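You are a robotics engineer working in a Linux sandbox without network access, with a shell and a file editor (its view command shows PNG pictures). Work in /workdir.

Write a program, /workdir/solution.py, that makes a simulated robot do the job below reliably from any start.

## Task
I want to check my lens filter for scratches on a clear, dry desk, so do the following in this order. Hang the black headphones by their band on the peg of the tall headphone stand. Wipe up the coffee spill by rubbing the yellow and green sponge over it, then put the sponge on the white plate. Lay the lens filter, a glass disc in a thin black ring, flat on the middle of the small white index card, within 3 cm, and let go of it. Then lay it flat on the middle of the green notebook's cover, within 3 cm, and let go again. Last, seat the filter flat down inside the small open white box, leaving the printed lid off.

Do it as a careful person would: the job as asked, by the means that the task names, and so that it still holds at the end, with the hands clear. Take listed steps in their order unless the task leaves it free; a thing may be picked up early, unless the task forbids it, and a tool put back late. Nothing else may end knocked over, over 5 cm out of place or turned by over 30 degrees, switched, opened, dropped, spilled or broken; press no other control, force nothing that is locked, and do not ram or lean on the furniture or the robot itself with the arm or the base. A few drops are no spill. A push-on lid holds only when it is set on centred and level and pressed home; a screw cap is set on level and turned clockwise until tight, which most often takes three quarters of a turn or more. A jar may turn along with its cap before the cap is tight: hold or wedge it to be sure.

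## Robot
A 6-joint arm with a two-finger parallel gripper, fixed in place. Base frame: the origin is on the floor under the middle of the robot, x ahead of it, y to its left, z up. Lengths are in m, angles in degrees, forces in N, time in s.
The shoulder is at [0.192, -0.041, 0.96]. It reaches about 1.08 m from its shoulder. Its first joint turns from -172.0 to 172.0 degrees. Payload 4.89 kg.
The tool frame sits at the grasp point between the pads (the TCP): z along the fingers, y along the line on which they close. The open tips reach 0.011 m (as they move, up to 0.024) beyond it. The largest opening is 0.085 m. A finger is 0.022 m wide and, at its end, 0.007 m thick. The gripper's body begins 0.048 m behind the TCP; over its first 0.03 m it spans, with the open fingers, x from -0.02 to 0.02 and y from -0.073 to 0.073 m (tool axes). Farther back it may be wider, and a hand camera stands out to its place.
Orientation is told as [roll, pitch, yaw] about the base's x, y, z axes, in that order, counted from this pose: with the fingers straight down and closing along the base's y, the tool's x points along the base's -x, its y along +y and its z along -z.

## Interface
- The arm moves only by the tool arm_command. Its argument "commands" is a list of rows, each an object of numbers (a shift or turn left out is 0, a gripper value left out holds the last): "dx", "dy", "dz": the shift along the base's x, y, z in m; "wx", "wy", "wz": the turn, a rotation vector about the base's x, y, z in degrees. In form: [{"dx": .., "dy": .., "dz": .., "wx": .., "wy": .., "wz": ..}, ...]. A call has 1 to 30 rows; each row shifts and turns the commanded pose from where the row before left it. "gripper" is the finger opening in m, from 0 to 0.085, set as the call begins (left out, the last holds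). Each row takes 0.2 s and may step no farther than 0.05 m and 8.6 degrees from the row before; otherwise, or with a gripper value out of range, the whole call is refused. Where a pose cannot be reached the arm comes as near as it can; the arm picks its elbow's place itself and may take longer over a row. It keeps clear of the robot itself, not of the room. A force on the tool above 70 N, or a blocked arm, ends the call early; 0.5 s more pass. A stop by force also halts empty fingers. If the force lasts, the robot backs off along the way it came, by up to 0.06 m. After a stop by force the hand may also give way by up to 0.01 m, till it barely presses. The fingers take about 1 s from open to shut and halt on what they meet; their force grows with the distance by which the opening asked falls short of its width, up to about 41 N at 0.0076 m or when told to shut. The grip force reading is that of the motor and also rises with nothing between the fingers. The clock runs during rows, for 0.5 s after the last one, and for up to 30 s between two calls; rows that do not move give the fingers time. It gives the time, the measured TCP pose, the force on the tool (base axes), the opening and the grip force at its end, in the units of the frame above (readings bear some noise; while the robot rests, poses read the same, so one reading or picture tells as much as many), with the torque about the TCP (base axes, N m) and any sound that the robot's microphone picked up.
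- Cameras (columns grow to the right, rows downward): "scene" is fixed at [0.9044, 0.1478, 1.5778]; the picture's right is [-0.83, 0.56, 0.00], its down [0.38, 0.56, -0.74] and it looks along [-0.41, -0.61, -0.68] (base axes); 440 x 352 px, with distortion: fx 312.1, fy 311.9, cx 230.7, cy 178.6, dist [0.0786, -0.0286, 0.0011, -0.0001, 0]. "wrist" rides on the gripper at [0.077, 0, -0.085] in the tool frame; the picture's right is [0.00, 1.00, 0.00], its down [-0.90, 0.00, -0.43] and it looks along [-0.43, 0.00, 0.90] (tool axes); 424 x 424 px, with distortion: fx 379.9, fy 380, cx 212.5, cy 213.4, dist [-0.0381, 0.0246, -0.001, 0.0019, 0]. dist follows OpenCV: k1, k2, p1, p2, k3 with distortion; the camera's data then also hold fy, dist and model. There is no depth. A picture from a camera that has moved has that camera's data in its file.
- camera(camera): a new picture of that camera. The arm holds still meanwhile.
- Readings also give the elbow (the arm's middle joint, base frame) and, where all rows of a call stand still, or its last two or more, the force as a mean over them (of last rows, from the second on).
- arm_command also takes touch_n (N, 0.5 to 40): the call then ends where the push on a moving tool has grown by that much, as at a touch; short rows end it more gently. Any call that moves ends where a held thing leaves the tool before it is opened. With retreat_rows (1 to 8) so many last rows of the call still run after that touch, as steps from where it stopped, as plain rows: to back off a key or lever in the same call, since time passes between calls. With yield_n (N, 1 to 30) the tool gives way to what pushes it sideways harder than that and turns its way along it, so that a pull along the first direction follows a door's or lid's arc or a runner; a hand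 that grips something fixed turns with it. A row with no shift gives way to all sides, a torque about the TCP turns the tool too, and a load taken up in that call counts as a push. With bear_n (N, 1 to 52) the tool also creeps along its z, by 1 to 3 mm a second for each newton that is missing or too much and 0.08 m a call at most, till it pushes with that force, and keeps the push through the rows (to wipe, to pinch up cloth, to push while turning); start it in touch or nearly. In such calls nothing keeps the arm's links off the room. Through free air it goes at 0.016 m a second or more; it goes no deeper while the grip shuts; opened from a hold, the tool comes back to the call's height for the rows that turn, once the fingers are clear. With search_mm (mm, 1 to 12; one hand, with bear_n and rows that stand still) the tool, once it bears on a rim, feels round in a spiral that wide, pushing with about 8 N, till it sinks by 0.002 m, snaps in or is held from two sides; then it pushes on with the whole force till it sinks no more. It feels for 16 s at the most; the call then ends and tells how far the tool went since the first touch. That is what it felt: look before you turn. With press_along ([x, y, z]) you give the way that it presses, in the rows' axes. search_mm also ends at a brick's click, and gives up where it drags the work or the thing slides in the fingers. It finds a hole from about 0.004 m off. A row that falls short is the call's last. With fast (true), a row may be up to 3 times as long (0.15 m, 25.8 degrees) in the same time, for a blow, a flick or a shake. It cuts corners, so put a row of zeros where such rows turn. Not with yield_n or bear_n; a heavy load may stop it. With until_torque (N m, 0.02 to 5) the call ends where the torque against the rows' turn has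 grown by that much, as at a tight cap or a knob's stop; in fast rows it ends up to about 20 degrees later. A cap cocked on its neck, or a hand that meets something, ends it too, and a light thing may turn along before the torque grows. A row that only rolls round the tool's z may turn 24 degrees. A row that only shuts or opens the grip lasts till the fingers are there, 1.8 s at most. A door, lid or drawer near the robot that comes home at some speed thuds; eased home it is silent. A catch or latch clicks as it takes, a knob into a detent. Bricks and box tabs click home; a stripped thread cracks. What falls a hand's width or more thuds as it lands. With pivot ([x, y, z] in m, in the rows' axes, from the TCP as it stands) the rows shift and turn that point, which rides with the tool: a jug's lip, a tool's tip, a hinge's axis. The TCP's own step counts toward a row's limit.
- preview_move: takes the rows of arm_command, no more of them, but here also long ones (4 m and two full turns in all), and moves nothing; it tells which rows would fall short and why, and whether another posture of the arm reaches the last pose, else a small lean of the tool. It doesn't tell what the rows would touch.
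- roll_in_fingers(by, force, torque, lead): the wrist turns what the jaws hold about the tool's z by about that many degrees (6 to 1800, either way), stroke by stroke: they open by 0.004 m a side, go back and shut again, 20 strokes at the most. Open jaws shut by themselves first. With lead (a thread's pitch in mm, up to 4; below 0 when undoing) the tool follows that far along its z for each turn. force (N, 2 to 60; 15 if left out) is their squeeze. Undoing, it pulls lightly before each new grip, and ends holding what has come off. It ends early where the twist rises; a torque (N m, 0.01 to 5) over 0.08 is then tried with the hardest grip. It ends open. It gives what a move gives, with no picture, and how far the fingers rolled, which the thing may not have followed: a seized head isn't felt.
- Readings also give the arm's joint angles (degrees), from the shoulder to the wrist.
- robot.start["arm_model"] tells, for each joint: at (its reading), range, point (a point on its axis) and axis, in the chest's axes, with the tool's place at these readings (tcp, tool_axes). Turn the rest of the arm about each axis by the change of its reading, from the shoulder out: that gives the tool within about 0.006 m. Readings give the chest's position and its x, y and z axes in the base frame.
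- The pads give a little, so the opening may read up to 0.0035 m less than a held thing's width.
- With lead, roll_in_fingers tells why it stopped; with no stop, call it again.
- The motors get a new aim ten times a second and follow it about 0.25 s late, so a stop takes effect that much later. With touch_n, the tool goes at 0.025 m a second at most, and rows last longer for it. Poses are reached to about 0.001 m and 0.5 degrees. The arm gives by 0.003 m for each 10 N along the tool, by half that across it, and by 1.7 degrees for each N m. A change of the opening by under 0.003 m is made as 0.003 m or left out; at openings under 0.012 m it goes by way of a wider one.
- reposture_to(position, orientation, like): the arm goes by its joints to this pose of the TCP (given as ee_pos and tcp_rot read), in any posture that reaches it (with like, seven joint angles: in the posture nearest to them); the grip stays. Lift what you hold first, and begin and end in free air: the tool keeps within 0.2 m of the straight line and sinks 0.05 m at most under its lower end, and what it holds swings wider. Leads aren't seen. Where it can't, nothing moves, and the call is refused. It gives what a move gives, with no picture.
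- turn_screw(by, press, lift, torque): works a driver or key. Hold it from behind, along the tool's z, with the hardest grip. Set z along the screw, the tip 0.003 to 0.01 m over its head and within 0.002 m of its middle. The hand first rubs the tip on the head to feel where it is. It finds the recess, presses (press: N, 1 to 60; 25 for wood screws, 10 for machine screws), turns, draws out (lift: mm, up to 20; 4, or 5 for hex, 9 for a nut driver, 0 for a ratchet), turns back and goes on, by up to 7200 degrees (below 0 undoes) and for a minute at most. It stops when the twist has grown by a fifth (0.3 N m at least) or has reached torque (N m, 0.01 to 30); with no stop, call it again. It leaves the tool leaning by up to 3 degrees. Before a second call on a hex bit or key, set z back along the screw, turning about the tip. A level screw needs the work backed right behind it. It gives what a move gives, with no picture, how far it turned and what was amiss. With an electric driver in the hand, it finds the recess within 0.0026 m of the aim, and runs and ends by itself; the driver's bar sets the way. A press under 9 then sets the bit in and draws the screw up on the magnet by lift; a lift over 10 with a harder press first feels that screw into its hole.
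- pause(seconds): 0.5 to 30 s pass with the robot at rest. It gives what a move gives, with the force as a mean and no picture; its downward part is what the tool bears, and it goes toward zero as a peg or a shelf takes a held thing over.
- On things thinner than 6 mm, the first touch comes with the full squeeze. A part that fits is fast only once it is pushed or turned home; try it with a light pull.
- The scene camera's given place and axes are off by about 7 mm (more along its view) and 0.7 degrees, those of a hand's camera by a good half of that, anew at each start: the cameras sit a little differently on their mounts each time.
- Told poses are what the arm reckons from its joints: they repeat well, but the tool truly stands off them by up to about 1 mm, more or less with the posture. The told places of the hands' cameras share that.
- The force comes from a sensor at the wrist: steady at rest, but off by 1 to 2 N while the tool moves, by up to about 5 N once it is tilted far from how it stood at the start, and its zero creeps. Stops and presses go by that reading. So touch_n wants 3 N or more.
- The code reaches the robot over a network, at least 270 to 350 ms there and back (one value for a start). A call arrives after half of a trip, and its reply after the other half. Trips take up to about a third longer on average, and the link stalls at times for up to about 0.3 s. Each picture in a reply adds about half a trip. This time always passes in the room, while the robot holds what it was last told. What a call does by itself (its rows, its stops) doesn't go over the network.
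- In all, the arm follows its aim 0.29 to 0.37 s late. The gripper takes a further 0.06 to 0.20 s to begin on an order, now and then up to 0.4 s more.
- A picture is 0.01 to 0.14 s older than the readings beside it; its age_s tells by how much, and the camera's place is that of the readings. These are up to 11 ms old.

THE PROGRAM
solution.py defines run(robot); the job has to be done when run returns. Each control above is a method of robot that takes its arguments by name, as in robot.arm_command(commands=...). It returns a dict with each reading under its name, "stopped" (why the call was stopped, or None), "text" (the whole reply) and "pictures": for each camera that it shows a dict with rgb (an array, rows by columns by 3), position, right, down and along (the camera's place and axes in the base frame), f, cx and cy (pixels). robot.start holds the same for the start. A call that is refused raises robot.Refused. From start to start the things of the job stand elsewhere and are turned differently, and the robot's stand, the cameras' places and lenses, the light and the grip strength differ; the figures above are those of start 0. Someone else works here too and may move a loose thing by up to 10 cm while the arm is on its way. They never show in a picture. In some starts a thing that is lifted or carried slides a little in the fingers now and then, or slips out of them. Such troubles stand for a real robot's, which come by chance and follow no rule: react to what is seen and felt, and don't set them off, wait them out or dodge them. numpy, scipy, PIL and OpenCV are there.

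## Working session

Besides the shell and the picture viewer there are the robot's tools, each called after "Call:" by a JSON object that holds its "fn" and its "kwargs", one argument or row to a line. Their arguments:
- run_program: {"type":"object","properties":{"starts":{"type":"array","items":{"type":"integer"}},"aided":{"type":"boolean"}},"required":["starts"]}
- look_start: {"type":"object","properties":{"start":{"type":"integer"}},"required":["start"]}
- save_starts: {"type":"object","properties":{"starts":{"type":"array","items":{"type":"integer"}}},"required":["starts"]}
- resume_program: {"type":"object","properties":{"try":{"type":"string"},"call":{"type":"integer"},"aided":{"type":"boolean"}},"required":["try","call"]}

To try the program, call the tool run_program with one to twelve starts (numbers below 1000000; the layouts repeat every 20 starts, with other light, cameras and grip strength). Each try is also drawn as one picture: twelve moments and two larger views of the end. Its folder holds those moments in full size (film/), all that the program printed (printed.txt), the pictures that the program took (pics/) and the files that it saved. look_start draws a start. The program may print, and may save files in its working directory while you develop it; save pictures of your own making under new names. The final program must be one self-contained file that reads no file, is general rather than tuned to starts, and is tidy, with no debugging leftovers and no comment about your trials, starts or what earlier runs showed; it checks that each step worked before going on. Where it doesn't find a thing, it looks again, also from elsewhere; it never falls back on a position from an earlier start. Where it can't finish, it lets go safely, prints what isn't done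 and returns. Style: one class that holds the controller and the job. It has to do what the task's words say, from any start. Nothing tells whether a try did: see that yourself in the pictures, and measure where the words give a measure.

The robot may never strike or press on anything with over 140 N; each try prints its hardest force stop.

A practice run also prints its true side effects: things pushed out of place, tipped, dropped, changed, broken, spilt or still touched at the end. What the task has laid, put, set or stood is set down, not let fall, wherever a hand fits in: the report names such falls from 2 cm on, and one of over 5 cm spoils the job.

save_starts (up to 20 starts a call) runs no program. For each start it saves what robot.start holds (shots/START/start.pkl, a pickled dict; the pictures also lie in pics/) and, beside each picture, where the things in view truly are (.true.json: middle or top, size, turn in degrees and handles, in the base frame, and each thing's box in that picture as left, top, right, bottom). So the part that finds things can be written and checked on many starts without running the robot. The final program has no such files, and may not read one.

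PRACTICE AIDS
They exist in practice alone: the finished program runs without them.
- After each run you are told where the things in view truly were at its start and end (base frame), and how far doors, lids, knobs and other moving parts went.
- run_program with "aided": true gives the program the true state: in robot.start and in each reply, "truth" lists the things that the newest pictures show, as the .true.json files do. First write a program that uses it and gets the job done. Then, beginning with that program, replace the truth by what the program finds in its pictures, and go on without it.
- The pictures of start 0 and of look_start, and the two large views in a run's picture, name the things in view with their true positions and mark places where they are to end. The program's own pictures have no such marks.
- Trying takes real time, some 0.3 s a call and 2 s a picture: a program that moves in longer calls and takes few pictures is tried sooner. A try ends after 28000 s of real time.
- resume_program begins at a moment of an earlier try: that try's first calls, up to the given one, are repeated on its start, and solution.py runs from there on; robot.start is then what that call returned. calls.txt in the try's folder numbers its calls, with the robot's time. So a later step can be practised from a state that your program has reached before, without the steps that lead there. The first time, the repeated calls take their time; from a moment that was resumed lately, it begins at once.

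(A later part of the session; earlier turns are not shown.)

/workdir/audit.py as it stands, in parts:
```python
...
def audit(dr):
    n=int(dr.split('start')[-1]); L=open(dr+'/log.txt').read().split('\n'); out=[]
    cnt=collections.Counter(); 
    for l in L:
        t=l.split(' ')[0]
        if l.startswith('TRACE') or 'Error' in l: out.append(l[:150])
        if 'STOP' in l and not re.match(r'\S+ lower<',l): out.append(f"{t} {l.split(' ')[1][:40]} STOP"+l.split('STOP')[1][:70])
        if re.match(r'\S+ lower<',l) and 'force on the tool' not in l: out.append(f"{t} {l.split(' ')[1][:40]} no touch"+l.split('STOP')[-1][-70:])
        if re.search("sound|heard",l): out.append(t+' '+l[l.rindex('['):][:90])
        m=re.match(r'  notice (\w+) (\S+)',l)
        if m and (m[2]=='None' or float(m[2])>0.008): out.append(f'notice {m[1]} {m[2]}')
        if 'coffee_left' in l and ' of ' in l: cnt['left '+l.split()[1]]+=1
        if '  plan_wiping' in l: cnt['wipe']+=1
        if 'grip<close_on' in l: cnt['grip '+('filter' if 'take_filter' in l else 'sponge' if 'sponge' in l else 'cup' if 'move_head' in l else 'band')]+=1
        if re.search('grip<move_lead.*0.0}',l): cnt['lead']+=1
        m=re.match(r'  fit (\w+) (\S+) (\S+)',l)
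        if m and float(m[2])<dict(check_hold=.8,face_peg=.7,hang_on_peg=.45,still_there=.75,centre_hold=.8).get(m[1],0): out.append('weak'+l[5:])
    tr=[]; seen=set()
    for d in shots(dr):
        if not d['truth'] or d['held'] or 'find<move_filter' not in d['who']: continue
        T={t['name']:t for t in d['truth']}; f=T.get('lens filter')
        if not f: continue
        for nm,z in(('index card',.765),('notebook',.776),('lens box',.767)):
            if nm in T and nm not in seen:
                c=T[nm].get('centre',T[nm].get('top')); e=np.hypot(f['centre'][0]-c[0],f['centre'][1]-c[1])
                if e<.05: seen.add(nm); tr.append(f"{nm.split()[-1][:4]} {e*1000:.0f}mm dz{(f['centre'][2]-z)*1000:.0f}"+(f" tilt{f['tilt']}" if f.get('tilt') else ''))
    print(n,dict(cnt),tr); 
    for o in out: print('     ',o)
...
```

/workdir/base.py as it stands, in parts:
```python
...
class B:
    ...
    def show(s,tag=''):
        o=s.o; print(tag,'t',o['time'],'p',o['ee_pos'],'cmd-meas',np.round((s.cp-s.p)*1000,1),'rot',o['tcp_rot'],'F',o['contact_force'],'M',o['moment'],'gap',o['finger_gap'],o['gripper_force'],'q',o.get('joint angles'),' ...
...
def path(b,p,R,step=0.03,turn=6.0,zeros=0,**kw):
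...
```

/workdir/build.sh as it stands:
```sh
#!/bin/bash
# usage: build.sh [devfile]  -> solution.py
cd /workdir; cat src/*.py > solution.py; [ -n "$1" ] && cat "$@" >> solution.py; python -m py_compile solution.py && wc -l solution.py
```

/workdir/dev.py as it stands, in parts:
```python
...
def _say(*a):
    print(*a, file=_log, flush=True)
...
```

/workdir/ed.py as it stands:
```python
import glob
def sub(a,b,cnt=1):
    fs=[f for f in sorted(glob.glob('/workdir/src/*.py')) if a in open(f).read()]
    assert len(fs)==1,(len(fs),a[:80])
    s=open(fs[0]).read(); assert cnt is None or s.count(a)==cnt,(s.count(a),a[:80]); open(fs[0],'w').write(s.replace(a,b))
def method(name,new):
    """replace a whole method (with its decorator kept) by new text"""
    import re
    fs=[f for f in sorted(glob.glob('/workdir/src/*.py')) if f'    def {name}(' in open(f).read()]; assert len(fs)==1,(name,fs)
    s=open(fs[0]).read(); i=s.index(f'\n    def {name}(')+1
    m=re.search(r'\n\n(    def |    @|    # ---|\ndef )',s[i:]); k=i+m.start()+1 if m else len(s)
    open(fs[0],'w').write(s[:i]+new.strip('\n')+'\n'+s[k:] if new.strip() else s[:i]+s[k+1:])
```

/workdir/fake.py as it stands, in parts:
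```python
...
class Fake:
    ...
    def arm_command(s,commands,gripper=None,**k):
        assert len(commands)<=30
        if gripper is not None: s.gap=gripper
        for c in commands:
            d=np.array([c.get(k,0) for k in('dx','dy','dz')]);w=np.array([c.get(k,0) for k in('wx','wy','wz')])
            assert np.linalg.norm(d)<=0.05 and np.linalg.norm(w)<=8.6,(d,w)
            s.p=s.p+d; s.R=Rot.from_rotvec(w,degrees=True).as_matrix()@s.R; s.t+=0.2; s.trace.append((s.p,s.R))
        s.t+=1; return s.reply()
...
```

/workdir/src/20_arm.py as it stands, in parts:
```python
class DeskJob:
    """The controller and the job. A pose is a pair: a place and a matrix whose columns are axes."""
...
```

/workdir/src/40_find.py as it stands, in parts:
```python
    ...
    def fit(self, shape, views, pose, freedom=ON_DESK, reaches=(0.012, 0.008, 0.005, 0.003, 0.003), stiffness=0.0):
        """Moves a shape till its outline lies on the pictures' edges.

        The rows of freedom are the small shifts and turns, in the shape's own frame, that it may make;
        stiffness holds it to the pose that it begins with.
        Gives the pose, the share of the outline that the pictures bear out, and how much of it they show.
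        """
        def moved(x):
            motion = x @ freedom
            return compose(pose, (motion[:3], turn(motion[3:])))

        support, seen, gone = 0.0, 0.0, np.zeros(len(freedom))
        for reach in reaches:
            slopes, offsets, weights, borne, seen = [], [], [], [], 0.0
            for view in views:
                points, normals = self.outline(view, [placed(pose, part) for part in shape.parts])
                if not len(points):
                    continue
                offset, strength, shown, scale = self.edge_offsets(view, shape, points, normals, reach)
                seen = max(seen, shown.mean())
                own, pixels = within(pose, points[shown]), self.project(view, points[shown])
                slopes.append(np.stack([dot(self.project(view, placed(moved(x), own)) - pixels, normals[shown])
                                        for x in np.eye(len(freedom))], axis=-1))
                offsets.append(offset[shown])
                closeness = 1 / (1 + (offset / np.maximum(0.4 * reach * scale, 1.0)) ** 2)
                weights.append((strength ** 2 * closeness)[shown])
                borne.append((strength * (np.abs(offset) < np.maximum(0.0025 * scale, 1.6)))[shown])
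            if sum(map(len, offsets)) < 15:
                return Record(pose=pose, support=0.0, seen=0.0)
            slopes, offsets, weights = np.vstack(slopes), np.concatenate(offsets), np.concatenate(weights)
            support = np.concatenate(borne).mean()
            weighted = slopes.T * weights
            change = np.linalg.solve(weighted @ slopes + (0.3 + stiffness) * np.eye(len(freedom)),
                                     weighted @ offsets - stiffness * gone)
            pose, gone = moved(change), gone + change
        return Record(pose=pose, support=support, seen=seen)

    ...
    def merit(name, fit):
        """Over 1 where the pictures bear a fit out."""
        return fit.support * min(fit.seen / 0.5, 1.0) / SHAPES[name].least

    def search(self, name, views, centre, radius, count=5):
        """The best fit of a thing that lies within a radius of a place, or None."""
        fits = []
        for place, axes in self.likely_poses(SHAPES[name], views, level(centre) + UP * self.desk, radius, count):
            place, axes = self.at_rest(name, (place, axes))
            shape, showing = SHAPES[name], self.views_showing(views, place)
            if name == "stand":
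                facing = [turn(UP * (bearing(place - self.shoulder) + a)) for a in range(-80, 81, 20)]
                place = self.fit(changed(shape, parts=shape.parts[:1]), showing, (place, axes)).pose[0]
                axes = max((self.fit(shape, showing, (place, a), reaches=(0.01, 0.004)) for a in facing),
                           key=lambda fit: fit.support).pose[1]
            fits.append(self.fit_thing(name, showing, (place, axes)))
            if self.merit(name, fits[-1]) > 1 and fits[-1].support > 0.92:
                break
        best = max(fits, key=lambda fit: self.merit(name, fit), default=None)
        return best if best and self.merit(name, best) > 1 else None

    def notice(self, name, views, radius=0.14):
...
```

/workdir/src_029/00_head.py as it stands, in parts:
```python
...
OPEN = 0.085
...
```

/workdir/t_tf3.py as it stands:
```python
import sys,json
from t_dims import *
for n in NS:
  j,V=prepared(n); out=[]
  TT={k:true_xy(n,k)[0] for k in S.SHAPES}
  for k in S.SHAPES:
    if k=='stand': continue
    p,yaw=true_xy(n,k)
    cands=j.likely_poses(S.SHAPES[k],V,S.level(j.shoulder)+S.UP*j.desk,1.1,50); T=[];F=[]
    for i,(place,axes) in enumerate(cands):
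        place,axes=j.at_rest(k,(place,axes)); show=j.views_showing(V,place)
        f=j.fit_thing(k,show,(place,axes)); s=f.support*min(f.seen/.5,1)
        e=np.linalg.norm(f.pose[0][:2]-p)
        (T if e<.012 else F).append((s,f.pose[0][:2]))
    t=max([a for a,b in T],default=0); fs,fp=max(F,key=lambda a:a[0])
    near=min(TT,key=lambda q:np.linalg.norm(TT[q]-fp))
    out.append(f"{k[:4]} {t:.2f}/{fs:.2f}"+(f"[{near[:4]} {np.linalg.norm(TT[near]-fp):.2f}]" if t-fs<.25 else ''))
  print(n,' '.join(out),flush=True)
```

View /workdir/tmp/a.png

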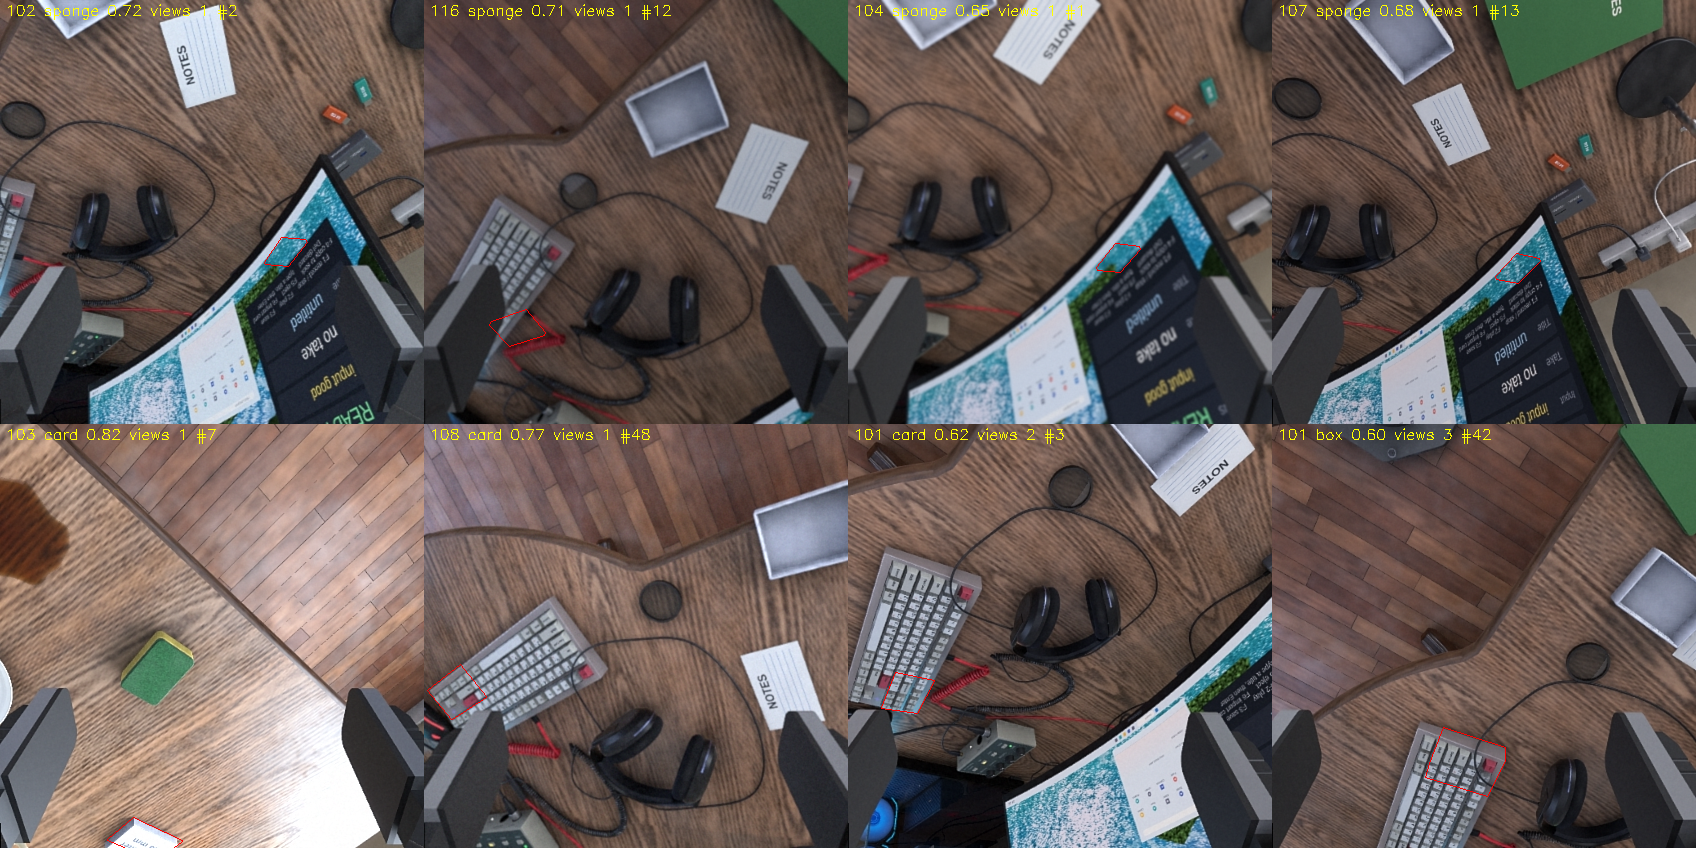

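```bash
cd /workdir && cat > tmp/ed3.py <<'EOF'
import sys; sys.path.insert(0,'/workdir')
from ed import *
sub('''        Gives the pose, the share of the outline that the pictures bear out, and how much of it they show.
''','''        Gives the pose, the share of the outline that the pictures bear out, and the shares that they show.
''')
sub('''        support, seen, gone = 0.0, 0.0, np.zeros(len(freedom))
''','''        support, seen, gone = 0.0, [], np.zeros(len(freedom))
''')
sub('''            slopes, offsets, weights, borne, seen = [], [], [], [], 0.0
''','''            slopes, offsets, weights, borne, seen = [], [], [], [], []
''')
sub('''                seen = max(seen, shown.mean())
''','''                seen.append(shown.mean())
''')
sub('''return Record(pose=pose, support=0.0, seen=0.0)''','''return Record(pose=pose, support=0.0, seen=0.0, seen_in_all=0.0)''')
sub('''return Record(pose=pose, support=support, seen=seen)''','''return Record(pose=pose, support=support, seen=max(seen), seen_in_all=sum(seen))''')
sub('''            if self.merit(name, fits[-1]) > 1 and fits[-1].support > 0.92:
                break
        best = max(fits, key=lambda fit: self.merit(name, fit), default=None)
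        return best if best and self.merit(name, best) > 1 else None
''','''            if fits[-1].seen > 0.8 and fits[-1].support > 0.92:
                break
        return max([fit for fit in fits if self.merit(name, fit) > 1],
                   key=lambda fit: fit.support * (1 - 0.15 / fit.seen_in_all), default=None)
''')
EOF
python tmp/ed3.py && ./build.sh && sed -i 's|s=f.support\*min(f.seen/.5,1)|s=f.support*min(f.seen/.5,1)*(1-.15/max(f.seen_in_all,.2))|' t_tf3.py && sed -i 's/^for n in NS:/for n in map(int,sys.argv[1:]):/' t_tf3.py && nproc && (echo 100 101 102 103 104 105 106 107 108 109 110 111 112 113 114 115 116 117 118 119 123 124 | xargs -n 6 -P 4 python t_tf3.py | sort)
```

```text
1584 solution.py
2
100 note 0.77/0.38 plat 0.89/0.19 card 0.94/0.54 box 0.94/0.50 spon 0.86/0.44 head 0.57/0.27 filt 0.93/0.47
101 note 0.74/0.36 plat 0.91/0.25 card 0.73/0.57[head 0.28] box 0.78/0.57[head 0.22] spon 0.79/0.48 head 0.59/0.25 filt 0.82/0.49
102 note 0.75/0.36 plat 0.94/0.34 card 0.96/0.59 box 0.95/0.57 spon 0.91/0.61 head 0.60/0.30 filt 0.95/0.49
103 note 0.76/0.43 plat 0.95/0.25 card 0.93/0.61 box 0.96/0.58 spon 0.90/0.46 head 0.54/0.27 filt 0.95/0.42
104 note 0.67/0.38 plat 0.93/0.20 card 0.93/0.49 box 0.95/0.46 spon 0.79/0.55[head 0.37] head 0.53/0.23 filt 0.79/0.48
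105 note 0.75/0.36 plat 0.92/0.22 card 0.95/0.59 box 0.96/0.64 spon 0.74/0.43 head 0.58/0.28 filt 0.95/0.40
106 note 0.78/0.40 plat 0.95/0.26 card 0.95/0.53 box 0.96/0.75[card 0.01] spon 0.86/0.50 head 0.55/0.25 filt 0.93/0.45
107 note 0.74/0.37 plat 0.95/0.25 card 0.96/0.56 box 0.96/0.64 spon 0.90/0.58 head 0.58/0.25 filt 0.95/0.55
108 note 0.78/0.38 plat 0.93/0.28 card 0.96/0.59 box 0.94/0.63 spon 0.80/0.46 head 0.58/0.26 filt 0.94/0.46
109 note 0.75/0.34 plat 0.95/0.23 card 0.95/0.52 box 0.94/0.46 spon 0.77/0.47 head 0.53/0.18 filt 0.92/0.41
110 note 0.73/0.37 plat 0.95/0.18 card 0.96/0.55 box 0.95/0.45 spon 0.84/0.52 head 0.59/0.26 filt 0.90/0.57
111 note 0.76/0.41 plat 0.95/0.25 card 0.95/0.55 box 0.96/0.56 spon 0.88/0.46 head 0.57/0.21 filt 0.95/0.55
112 note 0.78/0.36 plat 0.93/0.25 card 0.96/0.54 box 0.95/0.54 spon 0.90/0.44 head 0.59/0.27 filt 0.90/0.47
113 note 0.78/0.40 plat 0.92/0.22 card 0.91/0.54 box 0.94/0.57 spon 0.82/0.45 head 0.55/0.25 filt 0.95/0.43
114 note 0.71/0.34 plat 0.95/0.31 card 0.95/0.53 box 0.96/0.51 spon 0.84/0.48 head 0.58/0.25 filt 0.93/0.43
115 note 0.74/0.41 plat 0.91/0.21 card 0.95/0.49 box 0.95/0.49 spon 0.69/0.40 head 0.57/0.22 filt 0.94/0.46
116 note 0.66/0.34 plat 0.95/0.23 card 0.96/0.47 box 0.95/0.45 spon 0.79/0.54[head 0.25] head 0.58/0.28 filt 0.73/0.48[head 0.41]
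117 note 0.77/0.35 plat 0.95/0.26 card 0.95/0.55 box 0.96/0.57 spon 0.89/0.47 head 0.55/0.29 filt 0.94/0.40
118 note 0.73/0.37 plat 0.93/0.24 card 0.85/0.62[box 0.01] box 0.89/0.57 spon 0.85/0.47 head 0.59/0.28 filt 0.92/0.47
119 note 0.84/0.41 plat 0.93/0.36 card 0.93/0.59 box 0.94/0.56 spon 0.76/0.44 head 0.54/0.24 filt 0.88/0.41
123 note 0.74/0.37 plat 0.95/0.25 card 0.91/0.59 box 0.96/0.53 spon 0.92/0.47 head 0.58/0.29 filt 0.95/0.42
124 note 0.76/0.41 plat 0.95/0.21 card 0.97/0.53 box 0.94/0.54 spon 0.84/0.47 head 0.54/0.22 filt 0.83/0.53
```

```bash
cd /workdir && cat > drop.py <<'EOF'

# ---- practice-only: open the fingers on purpose in mid-carry to exercise the recovery
_cmd_d = DeskJob.command; _D = {}
def _command_d(self, rows, **o):
    if not _D:
        rng = np.random.default_rng(int(abs(self.robot.start['pictures']['scene']['position'][0]) * 1e6) + SEED)
        _D.update(rng=rng, left={'headphones': int(rng.random() < P_HEAD), 'sponge': int(rng.random() < P_SPONGE), 'filter': N_FILTER})
    rng, left, name = _D['rng'], _D['left'], self.held
    stack = [f.name for f in _tb.extract_stack()]
    if name and left[name] and not o and len(rows) >= 5 and ('travel' in stack or 'face_peg' in stack) and 'put_back' not in stack \
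            and rng.random() < {'headphones': 1.0, 'sponge': 0.45, 'filter': 0.55}[name]:
        left[name] -= 1; k = int(rng.integers(1, len(rows) + 1))
        if not _cmd_d(self, rows[:k]): return False
        _say('DROP', name, k, 'of', len(rows), 'at', np.round(self.place, 3))
        z = [dict(dx=0.0)] * 3
        self.robot.arm_command(commands=z, gripper=float(min(self.open_gap, OPEN)))
        return _cmd_d(self, np.zeros((5, 6)), gripper={'headphones': 0.0, 'sponge': 0.04, 'filter': 0.055}[name])
    return _cmd_d(self, rows, **o)
DeskJob.command = _command_d
SEED, P_HEAD, P_SPONGE, N_FILTER = 0, 0.5, 0.8, 2
EOF
sed -i "s/        if l.startswith('TRACE')/        if l.startswith('DROP'): out.append(l)\n        if l.startswith('TRACE')/" audit.py && ./build.sh dev.py drop.py
```

```text
1656 solution.py
```

Call:
{"fn": "run_program", "kwargs": {
  "starts": [300,301,302,303,304,305,306,308,309,310,311,312],
  "aided": true
}}

```text
start 300: the program ran to its end; ended at 501 s after 212 calls; force stops 0; side effects: none; picture: runs/030_start300/film.png
truly, at the start (base frame, m): headphones middle [0.219, -0.965, 0.802], turned -135.0 degrees; headphone stand top [0.704, -0.648, 1.036], turned -135.0 degrees; sponge middle [0.743, -0.219, 0.776]; side plate middle [0.842, -0.459, 0.77], turned -135.0 degrees; lens filter middle [0.163, -0.714, 0.763], turned -135.0 degrees; index card middle [0.424, -0.735, 0.761], turned -135.0 degrees; notebook middle [0.46, -0.53, 0.766], turned -135.0 degrees; lens box top [0.276, -0.629, 0.764], turned -135.0 degrees; microphone middle [-0.233, -0.832, 1.199], turned to -0.0 degrees (shut -90.0, open 90.0)
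truly, at the end (base frame, m): headphones middle [0.689, -0.631, 0.94], turned -138.0 degrees; headphone stand top [0.704, -0.648, 1.036], turned -135.0 degrees; sponge middle [0.842, -0.461, 0.782]; side plate middle [0.842, -0.459, 0.77], turned -135.0 degrees; lens filter middle [0.276, -0.624, 0.767], turned 64.0 degrees; index card middle [0.424, -0.735, 0.761], turned -135.0 degrees; notebook middle [0.46, -0.53, 0.766], turned -135.0 degrees; lens box top [0.276, -0.623, 0.764], turned -136.0 degrees; filter box middle [0.276, -0.623, 0.775], turned -136.0 degrees; headphone lead middle [0.364, -0.874, 0.793]; shift key middle [-0.005, -0.836, 0.787], slid to -0.0 (shut 0.0, open 0.004); headphone stand middle [0.707, -0.65, 0.901], turned -135.0 degrees
truly, parts that move: microphone turns from -90 (shut) to 90 (open) degrees: -0 at the start, -0 to -0 on the way, -0 at the end; shift key slides from 0 (shut) to 4 (open) mm: -0 at the start, -0 to -0 on the way, -0 at the end; space key slides from 0 (shut) to 4 (open) mm: -0 at the start, -0 to -0 on the way, -0 at the end; curved monitor turns from -8 (shut) to 14 (open) degrees: -0 at the start, -0 to -0 on the way, -0 at the end; escape key slides from 0 (shut) to 4 (open) mm: -0 at the start, -0 to -0 on the way, -0 at the end; function one key slides from 0 (shut) to 4 (open) mm: -0 at the start, -0 to -0 on the way, -0 at the end; function two key slides from 0 (shut) to 4 (open) mm: -0 at the start, -0 to -0 on the way, -0 at the end; function three key slides from 0 (shut) to 4 (open) mm: -0 at the start, -0 to -0 on the way, -0 at the end
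All steps are done.

start 301: the program ran to its end; ended at 527 s after 234 calls; force stops 0; side effects: none; picture: runs/030_start301/film.png
truly, at the start (base frame, m): headphones middle [0.29, -0.824, 0.802], turned -135.0 degrees; headphone stand top [0.775, -0.506, 1.036], turned -135.0 degrees; sponge middle [0.793, -0.045, 0.776]; side plate middle [0.854, -0.313, 0.77], turned -37.0 degrees; lens filter middle [0.31, -0.599, 0.763], turned -82.0 degrees; index card middle [0.495, -0.594, 0.761], turned -135.0 degrees; notebook middle [0.505, -0.336, 0.766], turned -62.0 degrees; lens box top [0.414, -0.523, 0.764], turned 132.0 degrees
truly, at the end (base frame, m): headphones middle [0.757, -0.488, 0.94], turned -131.0 degrees; headphone stand top [0.775, -0.506, 1.036], turned -135.0 degrees; sponge middle [0.855, -0.318, 0.782]; side plate middle [0.854, -0.313, 0.77], turned -37.0 degrees; lens filter middle [0.415, -0.523, 0.767], turned -61.0 degrees; index card middle [0.495, -0.594, 0.761], turned -134.0 degrees; notebook middle [0.515, -0.325, 0.766], turned -62.0 degrees; lens box top [0.414, -0.523, 0.764], turned 132.0 degrees; filter box middle [0.414, -0.523, 0.775], turned 132.0 degrees; headphone lead middle [0.477, -0.754, 0.789]; escape key middle [0.14, -0.728, 0.795], slid to -0.0 (shut 0.0, open 0.004); backtick key middle [0.12, -0.715, 0.792], slid to -0.0 (shut 0.0, open 0.004); function one key middle [0.127, -0.748, 0.795], slid to -0.0 (shut 0.0, open 0.004); tab key middle [0.101, -0.709, 0.79], slid to -0.0 (shut 0.0, open 0.004); one key middle [0.109, -0.731, 0.792], slid to -0.0 (shut 0.0, open 0.004); memory stick middle [0.669, -0.674, 0.764], turned -123.0 degrees
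truly, parts that move: function three key slides from 0 (shut) to 4 (open) mm: -0 at the start, -0 to -0 on the way, -0 at the end; function two key slides from 0 (shut) to 4 (open) mm: -0 at the start, -0 to -0 on the way, -0 at the end; function one key slides from 0 (shut) to 4 (open) mm: -0 at the start, -0 to -0 on the way, -0 at the end; escape key slides from 0 (shut) to 4 (open) mm: -0 at the start, -0 to -0 on the way, -0 at the end; two key slides from 0 (shut) to 4 (open) mm: -0 at the start, -0 to -0 on the way, -0 at the end; one key slides from 0 (shut) to 4 (open) mm: -0 at the start, -0 to -0 on the way, -0 at the end; function five key slides from 0 (shut) to 4 (open) mm: -0 at the start, -0 to -0 on the way, -0 at the end; function four key slides from 0 (shut) to 4 (open) mm: -0 at the start, -0 to -0 on the way, -0 at the end
All steps are done.

start 302: the program ran to its end; ended at 448 s after 210 calls; force stops 0; side effects: none; picture: runs/030_start302/film.png
truly, at the start (base frame, m): headphones middle [0.113, -0.859, 0.802], turned -135.0 degrees; headphone stand top [0.598, -0.542, 1.036], turned -135.0 degrees; sponge middle [0.574, -0.137, 0.776]; side plate middle [0.672, -0.317, 0.77], turned -47.0 degrees; lens filter middle [0.017, -0.642, 0.763], turned 127.0 degrees; index card middle [0.276, -0.59, 0.761], turned 100.0 degrees; notebook middle [0.395, -0.391, 0.766], turned 72.0 degrees; lens box top [0.151, -0.472, 0.764], turned -158.0 degrees
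truly, at the end (base frame, m): headphones middle [0.583, -0.527, 0.94], turned -140.0 degrees; headphone stand top [0.598, -0.542, 1.036], turned -135.0 degrees; lens filter middle [0.151, -0.472, 0.767], turned -142.0 degrees; index card middle [0.276, -0.59, 0.761], turned 100.0 degrees; notebook middle [0.395, -0.391, 0.766], turned 72.0 degrees; lens box top [0.151, -0.472, 0.764], turned -158.0 degrees; filter box middle [0.151, -0.472, 0.775], turned -158.0 degrees; headphone lead middle [0.284, -0.78, 0.791]; escape key middle [-0.037, -0.763, 0.795], slid to -0.0 (shut 0.0, open 0.004); backtick key middle [-0.057, -0.751, 0.792], slid to -0.0 (shut 0.0, open 0.004); tab key middle [-0.076, -0.744, 0.79], slid to -0.0 (shut 0.0, open 0.004); caps lock key middle [-0.093, -0.736, 0.788], slid to -0.0 (shut 0.0, open 0.004); one key middle [-0.068, -0.767, 0.792], slid to -0.0 (shut 0.0, open 0.004); function one key middle [-0.05, -0.783, 0.795], slid to -0.0 (shut 0.0, open 0.004); control key middle [-0.122, -0.711, 0.785], slid to -0.0 (shut 0.0, open 0.004); shift key middle [-0.111, -0.73, 0.787], slid to -0.0 (shut 0.0, open 0.004)
truly, parts that move: function four key slides from 0 (shut) to 4 (open) mm: -0 at the start, -0 to -0 on the way, -0 at the end; function three key slides from 0 (shut) to 4 (open) mm: -0 at the start, -0 to -0 on the way, -0 at the end; function two key slides from 0 (shut) to 4 (open) mm: -0 at the start, -0 to -0 on the way, -0 at the end; function one key slides from 0 (shut) to 4 (open) mm: -0 at the start, -0 to -0 on the way, -0 at the end; four key slides from 0 (shut) to 4 (open) mm: -0 at the start, -0 to -0 on the way, -0 at the end; escape key slides from 0 (shut) to 4 (open) mm: -0 at the start, -0 to -0 on the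 way, -0 at the end; three key slides from 0 (shut) to 4 (open) mm: -0 at the start, -0 to -0 on the way, -0 at the end; function five key slides from 0 (shut) to 4 (open) mm: -0 at the start, -0 to -0 on the way, -0 at the end
All steps are done.

start 303: the program ran to its end; ended at 559 s after 251 calls; force stops 0; side effects: none; picture: runs/030_start303/film.png
truly, at the start (base frame, m): headphones middle [0.113, -0.93, 0.802], turned -135.0 degrees; headphone stand top [0.598, -0.612, 1.036], turned -135.0 degrees; sponge middle [0.709, -0.138, 0.776]; side plate middle [0.709, -0.438, 0.77], turned 145.0 degrees; lens filter middle [0.084, -0.684, 0.763], turned 118.0 degrees; index card middle [0.318, -0.7, 0.761], turned -135.0 degrees; notebook middle [0.384, -0.517, 0.766], turned 138.0 degrees; lens box top [0.224, -0.636, 0.764], turned -123.0 degrees
truly, at the end (base frame, m): headphones middle [0.578, -0.593, 0.94], turned -126.0 degrees; headphone stand top [0.598, -0.612, 1.036], turned -135.0 degrees; sponge middle [0.712, -0.44, 0.782]; side plate middle [0.709, -0.438, 0.77], turned 145.0 degrees; lens filter middle [0.224, -0.636, 0.767], turned -124.0 degrees; index card middle [0.319, -0.7, 0.761], turned -134.0 degrees; notebook middle [0.384, -0.517, 0.766], turned 138.0 degrees; lens box top [0.224, -0.636, 0.764], turned -123.0 degrees; filter box middle [0.224, -0.636, 0.775], turned -123.0 degrees; headphone lead middle [0.299, -0.853, 0.796]; headphone stand middle [0.601, -0.615, 0.901], turned -135.0 degrees; card and stick reader middle [0.526, -0.874, 0.773], turned -135.0 degrees
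truly, parts that move: curved monitor turns from -8 (shut) to 14 (open) degrees: -0 at the start, -0 to -0 on the way, -0 at the end; monitor swivel turns from -15 (shut) to 15 (open) degrees: 0 at the start, 0 to 0 on the way, 0 at the end; space key slides from 0 (shut) to 4 (open) mm: -0 at the start, -0 to -0 on the way, -0 at the end; escape key slides from 0 (shut) to 4 (open) mm: -0 at the start, -0 to -0 on the way, -0 at the end
All steps are done.

start 304: the program ran to its end; ended at 320 s after 120 calls; force stops 0; side effects: sponge on the floor; sponge was dropped, not set down; picture: runs/030_start304/film.png
truly, at the start (base frame, m): headphones middle [0.149, -0.824, 0.802], turned -135.0 degrees; headphone stand top [0.634, -0.506, 1.036], turned -135.0 degrees; sponge middle [0.598, -0.032, 0.776]; side plate middle [0.771, -0.318, 0.77], turned -135.0 degrees; lens filter middle [0.033, -0.63, 0.763], turned -58.0 degrees; index card middle [0.309, -0.532, 0.761], turned -126.0 degrees; notebook middle [0.418, -0.343, 0.766], turned -30.0 degrees; lens box top [0.187, -0.478, 0.764], turned 27.0 degrees; filter box middle [0.187, -0.478, 0.775], turned 27.0 degrees
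truly, at the end (base frame, m): headphones middle [0.616, -0.489, 0.94], turned -139.0 degrees; headphone stand top [0.634, -0.506, 1.036], turned -135.0 degrees; side plate middle [0.771, -0.318, 0.77], turned -135.0 degrees; lens filter middle [0.033, -0.63, 0.763], turned -58.0 degrees; index card middle [0.309, -0.532, 0.761], turned -126.0 degrees; notebook middle [0.418, -0.343, 0.766], turned -30.0 degrees; lens box top [0.187, -0.478, 0.764], turned 27.0 degrees; microphone middle [-0.304, -0.691, 1.199], turned to -0.0 degrees (shut -90.0, open 90.0)
truly, parts that move: microphone turns from -90 (shut) to 90 (open) degrees: -0 at the start, -0 to -0 on the way, -0 at the end; tab key slides from 0 (shut) to 4 (open) mm: -0 at the start, -0 to -0 on the way, -0 at the end; caps lock key slides from 0 (shut) to 4 (open) mm: -0 at the start, -0 to -0 on the way, -0 at the end; shift key slides from 0 (shut) to 4 (open) mm: -0 at the start, -0 to -0 on the way, -0 at the end; curved monitor turns from -8 (shut) to 14 (open) degrees: -0 at the start, -0 to -0 on the way, -0 at the end; function five key slides from 0 (shut) to 4 (open) mm: -0 at the start, -0 to -0 on the way, -0 at the end; function four key slides from 0 (shut) to 4 (open) mm: -0 at the start, -0 to -0 on the way, -0 at the end; function six key slides from 0 (shut) to 4 (open) mm: -0 at the start, -0 to -0 on the way, -0 at the end
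Not done: put the sponge on the plate, lay the filter on the card, lay the filter on the notebook, seat the filter in the box (the sponge can no longer be seen).

start 305: the program ran to its end; ended at 497 s after 209 calls; force stops 0; side effects: none; picture: runs/030_start305/film.png
truly, at the start (base frame, m): headphones middle [0.29, -0.895, 0.802], turned -135.0 degrees; headphone stand top [0.775, -0.577, 1.036], turned -135.0 degrees; sponge middle [0.839, -0.027, 0.776]; side plate middle [0.912, -0.389, 0.77], turned -135.0 degrees; lens filter middle [0.218, -0.655, 0.763], turned -15.0 degrees; index card middle [0.477, -0.646, 0.761], turned -85.0 degrees; notebook middle [0.554, -0.513, 0.766], turned -134.0 degrees; lens box top [0.334, -0.514, 0.764], turned -8.0 degrees
truly, at the end (base frame, m): headphones middle [0.757, -0.558, 0.939], turned -138.0 degrees; headphone stand top [0.775, -0.577, 1.036], turned -135.0 degrees; sponge middle [0.912, -0.389, 0.782]; side plate middle [0.912, -0.389, 0.77], turned -135.0 degrees; lens filter middle [0.335, -0.514, 0.767], turned 38.0 degrees; index card middle [0.477, -0.646, 0.761], turned -85.0 degrees; notebook middle [0.554, -0.513, 0.766], turned -135.0 degrees; lens box top [0.334, -0.514, 0.764], turned -8.0 degrees; filter box middle [0.334, -0.514, 0.775], turned -8.0 degrees; headphone lead middle [0.472, -0.815, 0.8]; escape key middle [0.14, -0.799, 0.795], slid to -0.0 (shut 0.0, open 0.004); backtick key middle [0.12, -0.786, 0.792], slid to -0.0 (shut 0.0, open 0.004); tab key middle [0.101, -0.78, 0.79], slid to -0.0 (shut 0.0, open 0.004); caps lock key middle [0.084, -0.771, 0.788], slid to -0.0 (shut 0.0, open 0.004); control key middle [0.055, -0.747, 0.785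], slid to -0.0 (shut 0.0, open 0.004); one key middle [0.109, -0.802, 0.792], slid to -0.0 (shut 0.0, open 0.004)
truly, parts that move: escape key slides from 0 (shut) to 4 (open) mm: -0 at the start, -0 to -0 on the way, -0 at the end; function one key slides from 0 (shut) to 4 (open) mm: -0 at the start, -0 to -0 on the way, -0 at the end; function two key slides from 0 (shut) to 4 (open) mm: -0 at the start, -0 to -0 on the way, -0 at the end; function three key slides from 0 (shut) to 4 (open) mm: -0 at the start, -0 to -0 on the way, -0 at the end; backtick key slides from 0 (shut) to 4 (open) mm: -0 at the start, -0 to -0 on the way, -0 at the end; function four key slides from 0 (shut) to 4 (open) mm: -0 at the start, -0 to -0 on the way, -0 at the end; one key slides from 0 (shut) to 4 (open) mm: -0 at the start, -0 to -0 on the way, -0 at the end; tab key slides from 0 (shut) to 4 (open) mm: -0 at the start, -0 to -0 on the way, -0 at the end
All steps are done.

start 306: the program ran to its end; ended at 520 s after 239 calls; force stops 0; side effects: none; picture: runs/030_start306/film.png
truly, at the start (base frame, m): headphones middle [0.149, -0.895, 0.802], turned -135.0 degrees; headphone stand top [0.634, -0.577, 1.036], turned -135.0 degrees; sponge middle [0.737, -0.124, 0.776]; side plate middle [0.738, -0.387, 0.77], turned 141.0 degrees; lens filter middle [0.088, -0.618, 0.763], turned 30.0 degrees; index card middle [0.333, -0.685, 0.761], turned -79.0 degrees; notebook middle [0.335, -0.438, 0.766], turned -134.0 degrees; lens box top [0.214, -0.542, 0.764], turned 66.0 degrees
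truly, at the end (base frame, m): headphones middle [0.613, -0.555, 0.94], turned -138.0 degrees; headphone stand top [0.634, -0.577, 1.036], turned -135.0 degrees; sponge middle [0.74, -0.389, 0.782]; side plate middle [0.738, -0.387, 0.77], turned 141.0 degrees; lens filter middle [0.214, -0.542, 0.767], turned 55.0 degrees; index card middle [0.335, -0.688, 0.761], turned -80.0 degrees; notebook middle [0.335, -0.438, 0.766], turned -134.0 degrees; lens box top [0.214, -0.542, 0.764], turned 66.0 degrees; filter box middle [0.214, -0.542, 0.775], turned 66.0 degrees; headphone lead middle [0.288, -0.808, 0.791]; memory stick middle [0.528, -0.745, 0.764], turned -123.0 degrees; memory stick middle [0.565, -0.708, 0.764], turned -148.0 degrees; escape key middle [-0.002, -0.799, 0.795], slid to -0.0 (shut 0.0, open 0.004); backtick key middle [-0.022, -0.786, 0.792], slid to -0.0 (shut 0.0, open 0.004); headphone stand middle [0.637, -0.58, 0.901], turned -135.0 degrees; tab key middle [-0.04, -0.78, 0.79], slid to -0.0 (shut 0.0, open 0.004)
truly, parts that move: escape key slides from 0 (shut) to 4 (open) mm: -0 at the start, -0 to -0 on the way, -0 at the end; function one key slides from 0 (shut) to 4 (open) mm: -0 at the start, -0 to -0 on the way, -0 at the end; function two key slides from 0 (shut) to 4 (open) mm: -0 at the start, -0 to -0 on the way, -0 at the end; function three key slides from 0 (shut) to 4 (open) mm: -0 at the start, -0 to -0 on the way, -0 at the end; backtick key slides from 0 (shut) to 4 (open) mm: -0 at the start, -0 to -0 on the way, -0 at the end; function four key slides from 0 (shut) to 4 (open) mm: -0 at the start, -0 to -0 on the way, -0 at the end; one key slides from 0 (shut) to 4 (open) mm: -0 at the start, -0 to -0 on the way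, -0 at the end; tab key slides from 0 (shut) to 4 (open) mm: -0 at the start, -0 to -0 on the way, -0 at the end
All steps are done.

start 308: the program ran to its end; ended at 241 s after 81 calls; force stops 0; side effects: sponge was dropped, not set down; sponge was let fall 28 cm into its place; picture: runs/030_start308/film.png
truly, at the start (base frame, m): headphones middle [0.255, -0.789, 0.802], turned -135.0 degrees; headphone stand top [0.74, -0.471, 1.036], turned -135.0 degrees; sponge middle [0.904, -0.006, 0.776]; side plate middle [0.881, -0.319, 0.77], turned 47.0 degrees; lens filter middle [0.166, -0.548, 0.763], turned -165.0 degrees; index card middle [0.369, -0.59, 0.761], turned 136.0 degrees; notebook middle [0.516, -0.377, 0.766], turned 58.0 degrees; lens box top [0.293, -0.39, 0.764], turned 40.0 degrees; filter box middle [0.293, -0.39, 0.775], turned 40.0 degrees
truly, at the end (base frame, m): headphones middle [0.721, -0.45, 0.939], turned -139.0 degrees; headphone stand top [0.74, -0.471, 1.036], turned -135.0 degrees; sponge middle [0.623, -0.15, 0.776]; side plate middle [0.881, -0.319, 0.77], turned 47.0 degrees; lens filter middle [0.166, -0.548, 0.763], turned -165.0 degrees; index card middle [0.37, -0.589, 0.761], turned 136.0 degrees; notebook middle [0.516, -0.377, 0.766], turned 58.0 degrees; lens box top [0.293, -0.39, 0.764], turned 40.0 degrees
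truly, parts that move: microphone turns from -90 (shut) to 90 (open) degrees: -0 at the start, -0 to -0 on the way, -0 at the end; control key slides from 0 (shut) to 4 (open) mm: -0 at the start, -0 to -0 on the way, -0 at the end; caps lock key slides from 0 (shut) to 4 (open) mm: -0 at the start, -0 to -0 on the way, -0 at the end; shift key slides from 0 (shut) to 4 (open) mm: -0 at the start, -0 to -0 on the way, -0 at the end; tab key slides from 0 (shut) to 4 (open) mm: -0 at the start, -0 to -0 on the way, -0 at the end; backtick key slides from 0 (shut) to 4 (open) mm: -0 at the start, -0 to -0 on the way, -0 at the end; meta key slides from 0 (shut) to 4 (open) mm: -0 at the start, -0 to -0 on the way, -0 at the end; escape key slides from 0 (shut) to 4 (open) mm: -0 at the start, -0 to -0 on the way, -0 at the end
Not done: wipe up the spill, put the sponge on the plate, lay the filter on the card, lay the filter on the notebook, seat the filter in the box (the wiped place cannot be seen).

start 309: the program ran to its end; ended at 149 s after 65 calls; force stops 0; side effects: sponge was laid on the spill, not wiped over it; picture: runs/030_start309/film.png
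truly, at the start (base frame, m): headphones middle [0.286, -0.779, 0.803], turned 131.0 degrees; headphone stand top [0.669, -0.542, 1.036], turned -135.0 degrees; sponge middle [0.651, -0.097, 0.776]; side plate middle [0.77, -0.341, 0.77], turned 133.0 degrees; lens filter middle [0.138, -0.581, 0.763], turned -63.0 degrees; index card middle [0.389, -0.629, 0.761], turned -135.0 degrees; notebook middle [0.506, -0.399, 0.766], turned 59.0 degrees; lens box top [0.209, -0.496, 0.764], turned 148.0 degrees; filter box middle [0.209, -0.496, 0.775], turned 148.0 degrees; microphone middle [-0.268, -0.726, 1.199], turned to -0.0 degrees (shut -90.0, open 90.0); escape key middle [0.034, -0.763, 0.795], slid to -0.0 (shut 0.0, open 0.004); backtick key middle [0.014, -0.751, 0.792], slid to -0.0 (shut 0.0, open 0.004)
truly, at the end (base frame, m): headphones middle [0.228, -0.694, 0.796], turned 141.0 degrees; headphone stand top [0.669, -0.542, 1.036], turned -135.0 degrees; sponge middle [0.651, -0.097, 0.776]; side plate middle [0.77, -0.341, 0.77], turned 133.0 degrees; index card middle [0.389, -0.629, 0.761], turned -135.0 degrees; notebook middle [0.506, -0.399, 0.766], turned 59.0 degrees
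truly, parts that move: microphone turns from -90 (shut) to 90 (open) degrees: -0 at the start, -0 to -0 on the way, -0 at the end; escape key slides from 0 (shut) to 4 (open) mm: -0 at the start, -0 to -0 on the way, -0 at the end; backtick key slides from 0 (shut) to 4 (open) mm: -0 at the start, -0 to -0 on the way, -0 at the end; shift key slides from 0 (shut) to 4 (open) mm: -0 at the start, -0 to -0 on the way, -0 at the end; curved monitor turns from -8 (shut) to 14 (open) degrees: -0 at the start, -0 to -0 on the way, -0 at the end; space key slides from 0 (shut) to 4 (open) mm: -0 at the start, -0 to -0 on the way, -0 at the end; monitor swivel turns from -15 (shut) to 15 (open) degrees: 0 at the start, 0 to 0 on the way, 0 at the end; function one key slides from 0 (shut) to 4 (open) mm: -0 at the start, -0 to -0 on the way, -0 at the end
Not done: hang up the headphones, wipe up the spill, put the sponge on the plate, lay the filter on the card, lay the filter on the notebook, seat the filter in the box (the headphones can no longer be seen).

start 310: the program ran to its end; ended at 465 s after 214 calls; force stops 0; side effects: none; picture: runs/030_start310/film.png
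truly, at the start (base frame, m): headphones middle [0.149, -0.753, 0.802], turned -135.0 degrees; headphone stand top [0.634, -0.435, 1.036], turned -135.0 degrees; sponge middle [0.688, 0.062, 0.776]; side plate middle [0.717, -0.212, 0.77], turned 142.0 degrees; lens filter middle [0.069, -0.486, 0.763], turned -66.0 degrees; index card middle [0.292, -0.534, 0.761], turned -167.0 degrees; notebook middle [0.408, -0.282, 0.766], turned -164.0 degrees; lens box top [0.192, -0.383, 0.764], turned 101.0 degrees; headphone stand middle [0.636, -0.438, 0.901], turned -135.0 degrees
truly, at the end (base frame, m): headphones middle [0.617, -0.417, 0.939], turned -139.0 degrees; headphone stand top [0.634, -0.435, 1.036], turned -135.0 degrees; sponge middle [0.722, -0.215, 0.782]; side plate middle [0.717, -0.212, 0.77], turned 142.0 degrees; lens filter middle [0.193, -0.383, 0.767], turned -70.0 degrees; index card middle [0.292, -0.534, 0.761], turned -167.0 degrees; notebook middle [0.408, -0.282, 0.766], turned -164.0 degrees; lens box top [0.192, -0.383, 0.764], turned 101.0 degrees; filter box middle [0.192, -0.383, 0.775], turned 101.0 degrees; escape key middle [-0.002, -0.657, 0.795], slid to -0.0 (shut 0.0, open 0.004); backtick key middle [-0.022, -0.644, 0.792], slid to -0.0 (shut 0.0, open 0.004); tab key middle [-0.04, -0.638, 0.79], slid to -0.0 (shut 0.0, open 0.004); headphone lead middle [0.321, -0.672, 0.794]; one key middle [-0.032, -0.66, 0.792], slid to -0.0 (shut 0.0, open 0.004); function one key middle [-0.015, -0.677, 0.795], slid to -0.0 (shut 0.0, open 0.004); function two key middle [-0.025, -0.693, 0.795], slid to -0.0 (shut 0.0, open 0.004)
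truly, parts that move: function three key slides from 0 (shut) to 4 (open) mm: -0 at the start, -0 to -0 on the way, -0 at the end; function two key slides from 0 (shut) to 4 (open) mm: -0 at the start, -0 to -0 on the way, -0 at the end; function one key slides from 0 (shut) to 4 (open) mm: -0 at the start, -0 to -0 on the way, -0 at the end; escape key slides from 0 (shut) to 4 (open) mm: -0 at the start, -0 to -0 on the way, -0 at the end; one key slides from 0 (shut) to 4 (open) mm: -0 at the start, -0 to -0 on the way, -0 at the end; function five key slides from 0 (shut) to 4 (open) mm: -0 at the start, -0 to -0 on the way, -0 at the end; function four key slides from 0 (shut) to 4 (open) mm: -0 at the start, -0 to -0 on the way, -0 at the end; function six key slides from 0 (shut) to 4 (open) mm: -0 at the start, -0 to -0 on the way, -0 at the end
All steps are done.

start 311: the program ran to its end; ended at 435 s after 181 calls; force stops 0; side effects: none; picture: runs/030_start311/film.png
truly, at the start (base frame, m): headphones middle [0.149, -0.824, 0.802], turned -135.0 degrees; headphone stand top [0.634, -0.506, 1.036], turned -135.0 degrees; sponge middle [0.657, -0.008, 0.776]; side plate middle [0.738, -0.336, 0.77], turned 133.0 degrees; lens filter middle [0.04, -0.615, 0.763], turned 54.0 degrees; index card middle [0.354, -0.594, 0.761], turned -135.0 degrees; notebook middle [0.457, -0.399, 0.766], turned 110.0 degrees; lens box top [0.233, -0.549, 0.764], turned 89.0 degrees
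truly, at the end (base frame, m): headphones middle [0.62, -0.491, 0.94], turned -152.0 degrees; headphone stand top [0.634, -0.507, 1.036], turned -135.0 degrees; sponge middle [0.739, -0.337, 0.782]; side plate middle [0.738, -0.336, 0.77], turned 133.0 degrees; lens filter middle [0.401, -0.515, 0.773], turned 24.0 degrees; index card middle [0.354, -0.594, 0.761], turned -135.0 degrees; notebook middle [0.457, -0.399, 0.766], turned 110.0 degrees; lens box top [0.233, -0.549, 0.764], turned 89.0 degrees; headphone stand middle [0.637, -0.509, 0.901], turned -135.0 degrees; filter box middle [0.233, -0.549, 0.775], turned 89.0 degrees; memory stick middle [0.565, -0.637, 0.764], turned -148.0 degrees; memory stick middle [0.528, -0.674, 0.764], turned -123.0 degrees; headphone lead middle [0.295, -0.769, 0.793]
truly, parts that move: curved monitor turns from -8 (shut) to 14 (open) degrees: -0 at the start, -0 to -0 on the way, -0 at the end; shift key slides from 0 (shut) to 4 (open) mm: -0 at the start, -0 to -0 on the way, -0 at the end; space key slides from 0 (shut) to 4 (open) mm: -0 at the start, -0 to -0 on the way, -0 at the end; function five key slides from 0 (shut) to 4 (open) mm: -0 at the start, -0 to -0 on the way, -0 at the end; function four key slides from 0 (shut) to 4 (open) mm: -0 at the start, -0 to -0 on the way, -0 at the end; function six key slides from 0 (shut) to 4 (open) mm: -0 at the start, -0 to -0 on the way, -0 at the end; function three key slides from 0 (shut) to 4 (open) mm: -0 at the start, -0 to -0 on the way, -0 at the end; function seven key slides from 0 (shut) to 4 (open) mm: -0 at the start, -0 to -0 on the way, -0 at the end
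Not done: lay the filter on the notebook, seat the filter in the box (the hand could not be lined up with the filter).

start 312: the program ran to its end; ended at 194 s after 85 calls; force stops 0; side effects: sponge was laid on the spill, not wiped over it; picture: runs/030_start312/film.png
truly, at the start (base frame, m): headphones middle [0.149, -0.965, 0.802], turned -135.0 degrees; headphone stand top [0.634, -0.648, 1.036], turned -135.0 degrees; sponge middle [0.606, -0.186, 0.776]; side plate middle [0.754, -0.465, 0.77], turned -44.0 degrees; lens filter middle [0.062, -0.751, 0.763], turned 117.0 degrees; index card middle [0.335, -0.7, 0.761], turned -120.0 degrees; notebook middle [0.393, -0.481, 0.766], turned 47.0 degrees; lens box top [0.233, -0.572, 0.764], turned 110.0 degrees; filter box middle [0.233, -0.572, 0.775], turned 110.0 degrees
truly, at the end (base frame, m): headphones middle [0.134, -0.817, 0.796], turned 108.0 degrees; headphone stand top [0.634, -0.648, 1.036], turned -135.0 degrees; sponge middle [0.606, -0.186, 0.776]; side plate middle [0.754, -0.465, 0.77], turned -44.0 degrees; lens filter middle [0.057, -0.738, 0.763], turned 124.0 degrees; index card middle [0.335, -0.7, 0.761], turned -120.0 degrees; notebook middle [0.393, -0.481, 0.766], turned 47.0 degrees; lens box top [0.233, -0.572, 0.764], turned 110.0 degrees
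truly, parts that move: escape key slides from 0 (shut) to 4 (open) mm: -0 at the start, -0 to -0 on the way, -0 at the end; function one key slides from 0 (shut) to 4 (open) mm: -0 at the start, -0 to -0 on the way, -0 at the end; curved monitor turns from -8 (shut) to 14 (open) degrees: -0 at the start, -0 to -0 on the way, -0 at the end; function two key slides from 0 (shut) to 4 (open) mm: -0 at the start, -0 to -0 on the way, -0 at the end; backtick key slides from 0 (shut) to 4 (open) mm: -0 at the start, -0 to -0 on the way, -0 at the end; function three key slides from 0 (shut) to 4 (open) mm: -0 at the start, -0 to -0 on the way, -0 at the end; one key slides from 0 (shut) to 4 (open) mm: -0 at the start, -0 to -0 on the way, -0 at the end; two key slides from 0 (shut) to 4 (open) mm: -0 at the start, -0 to -0 on the way, -0 at the end
Not done: hang up the headphones, wipe up the spill, put the sponge on the plate, lay the filter on the card, lay the filter on the notebook, seat the filter in the box (the headphones can no longer be seen).
```

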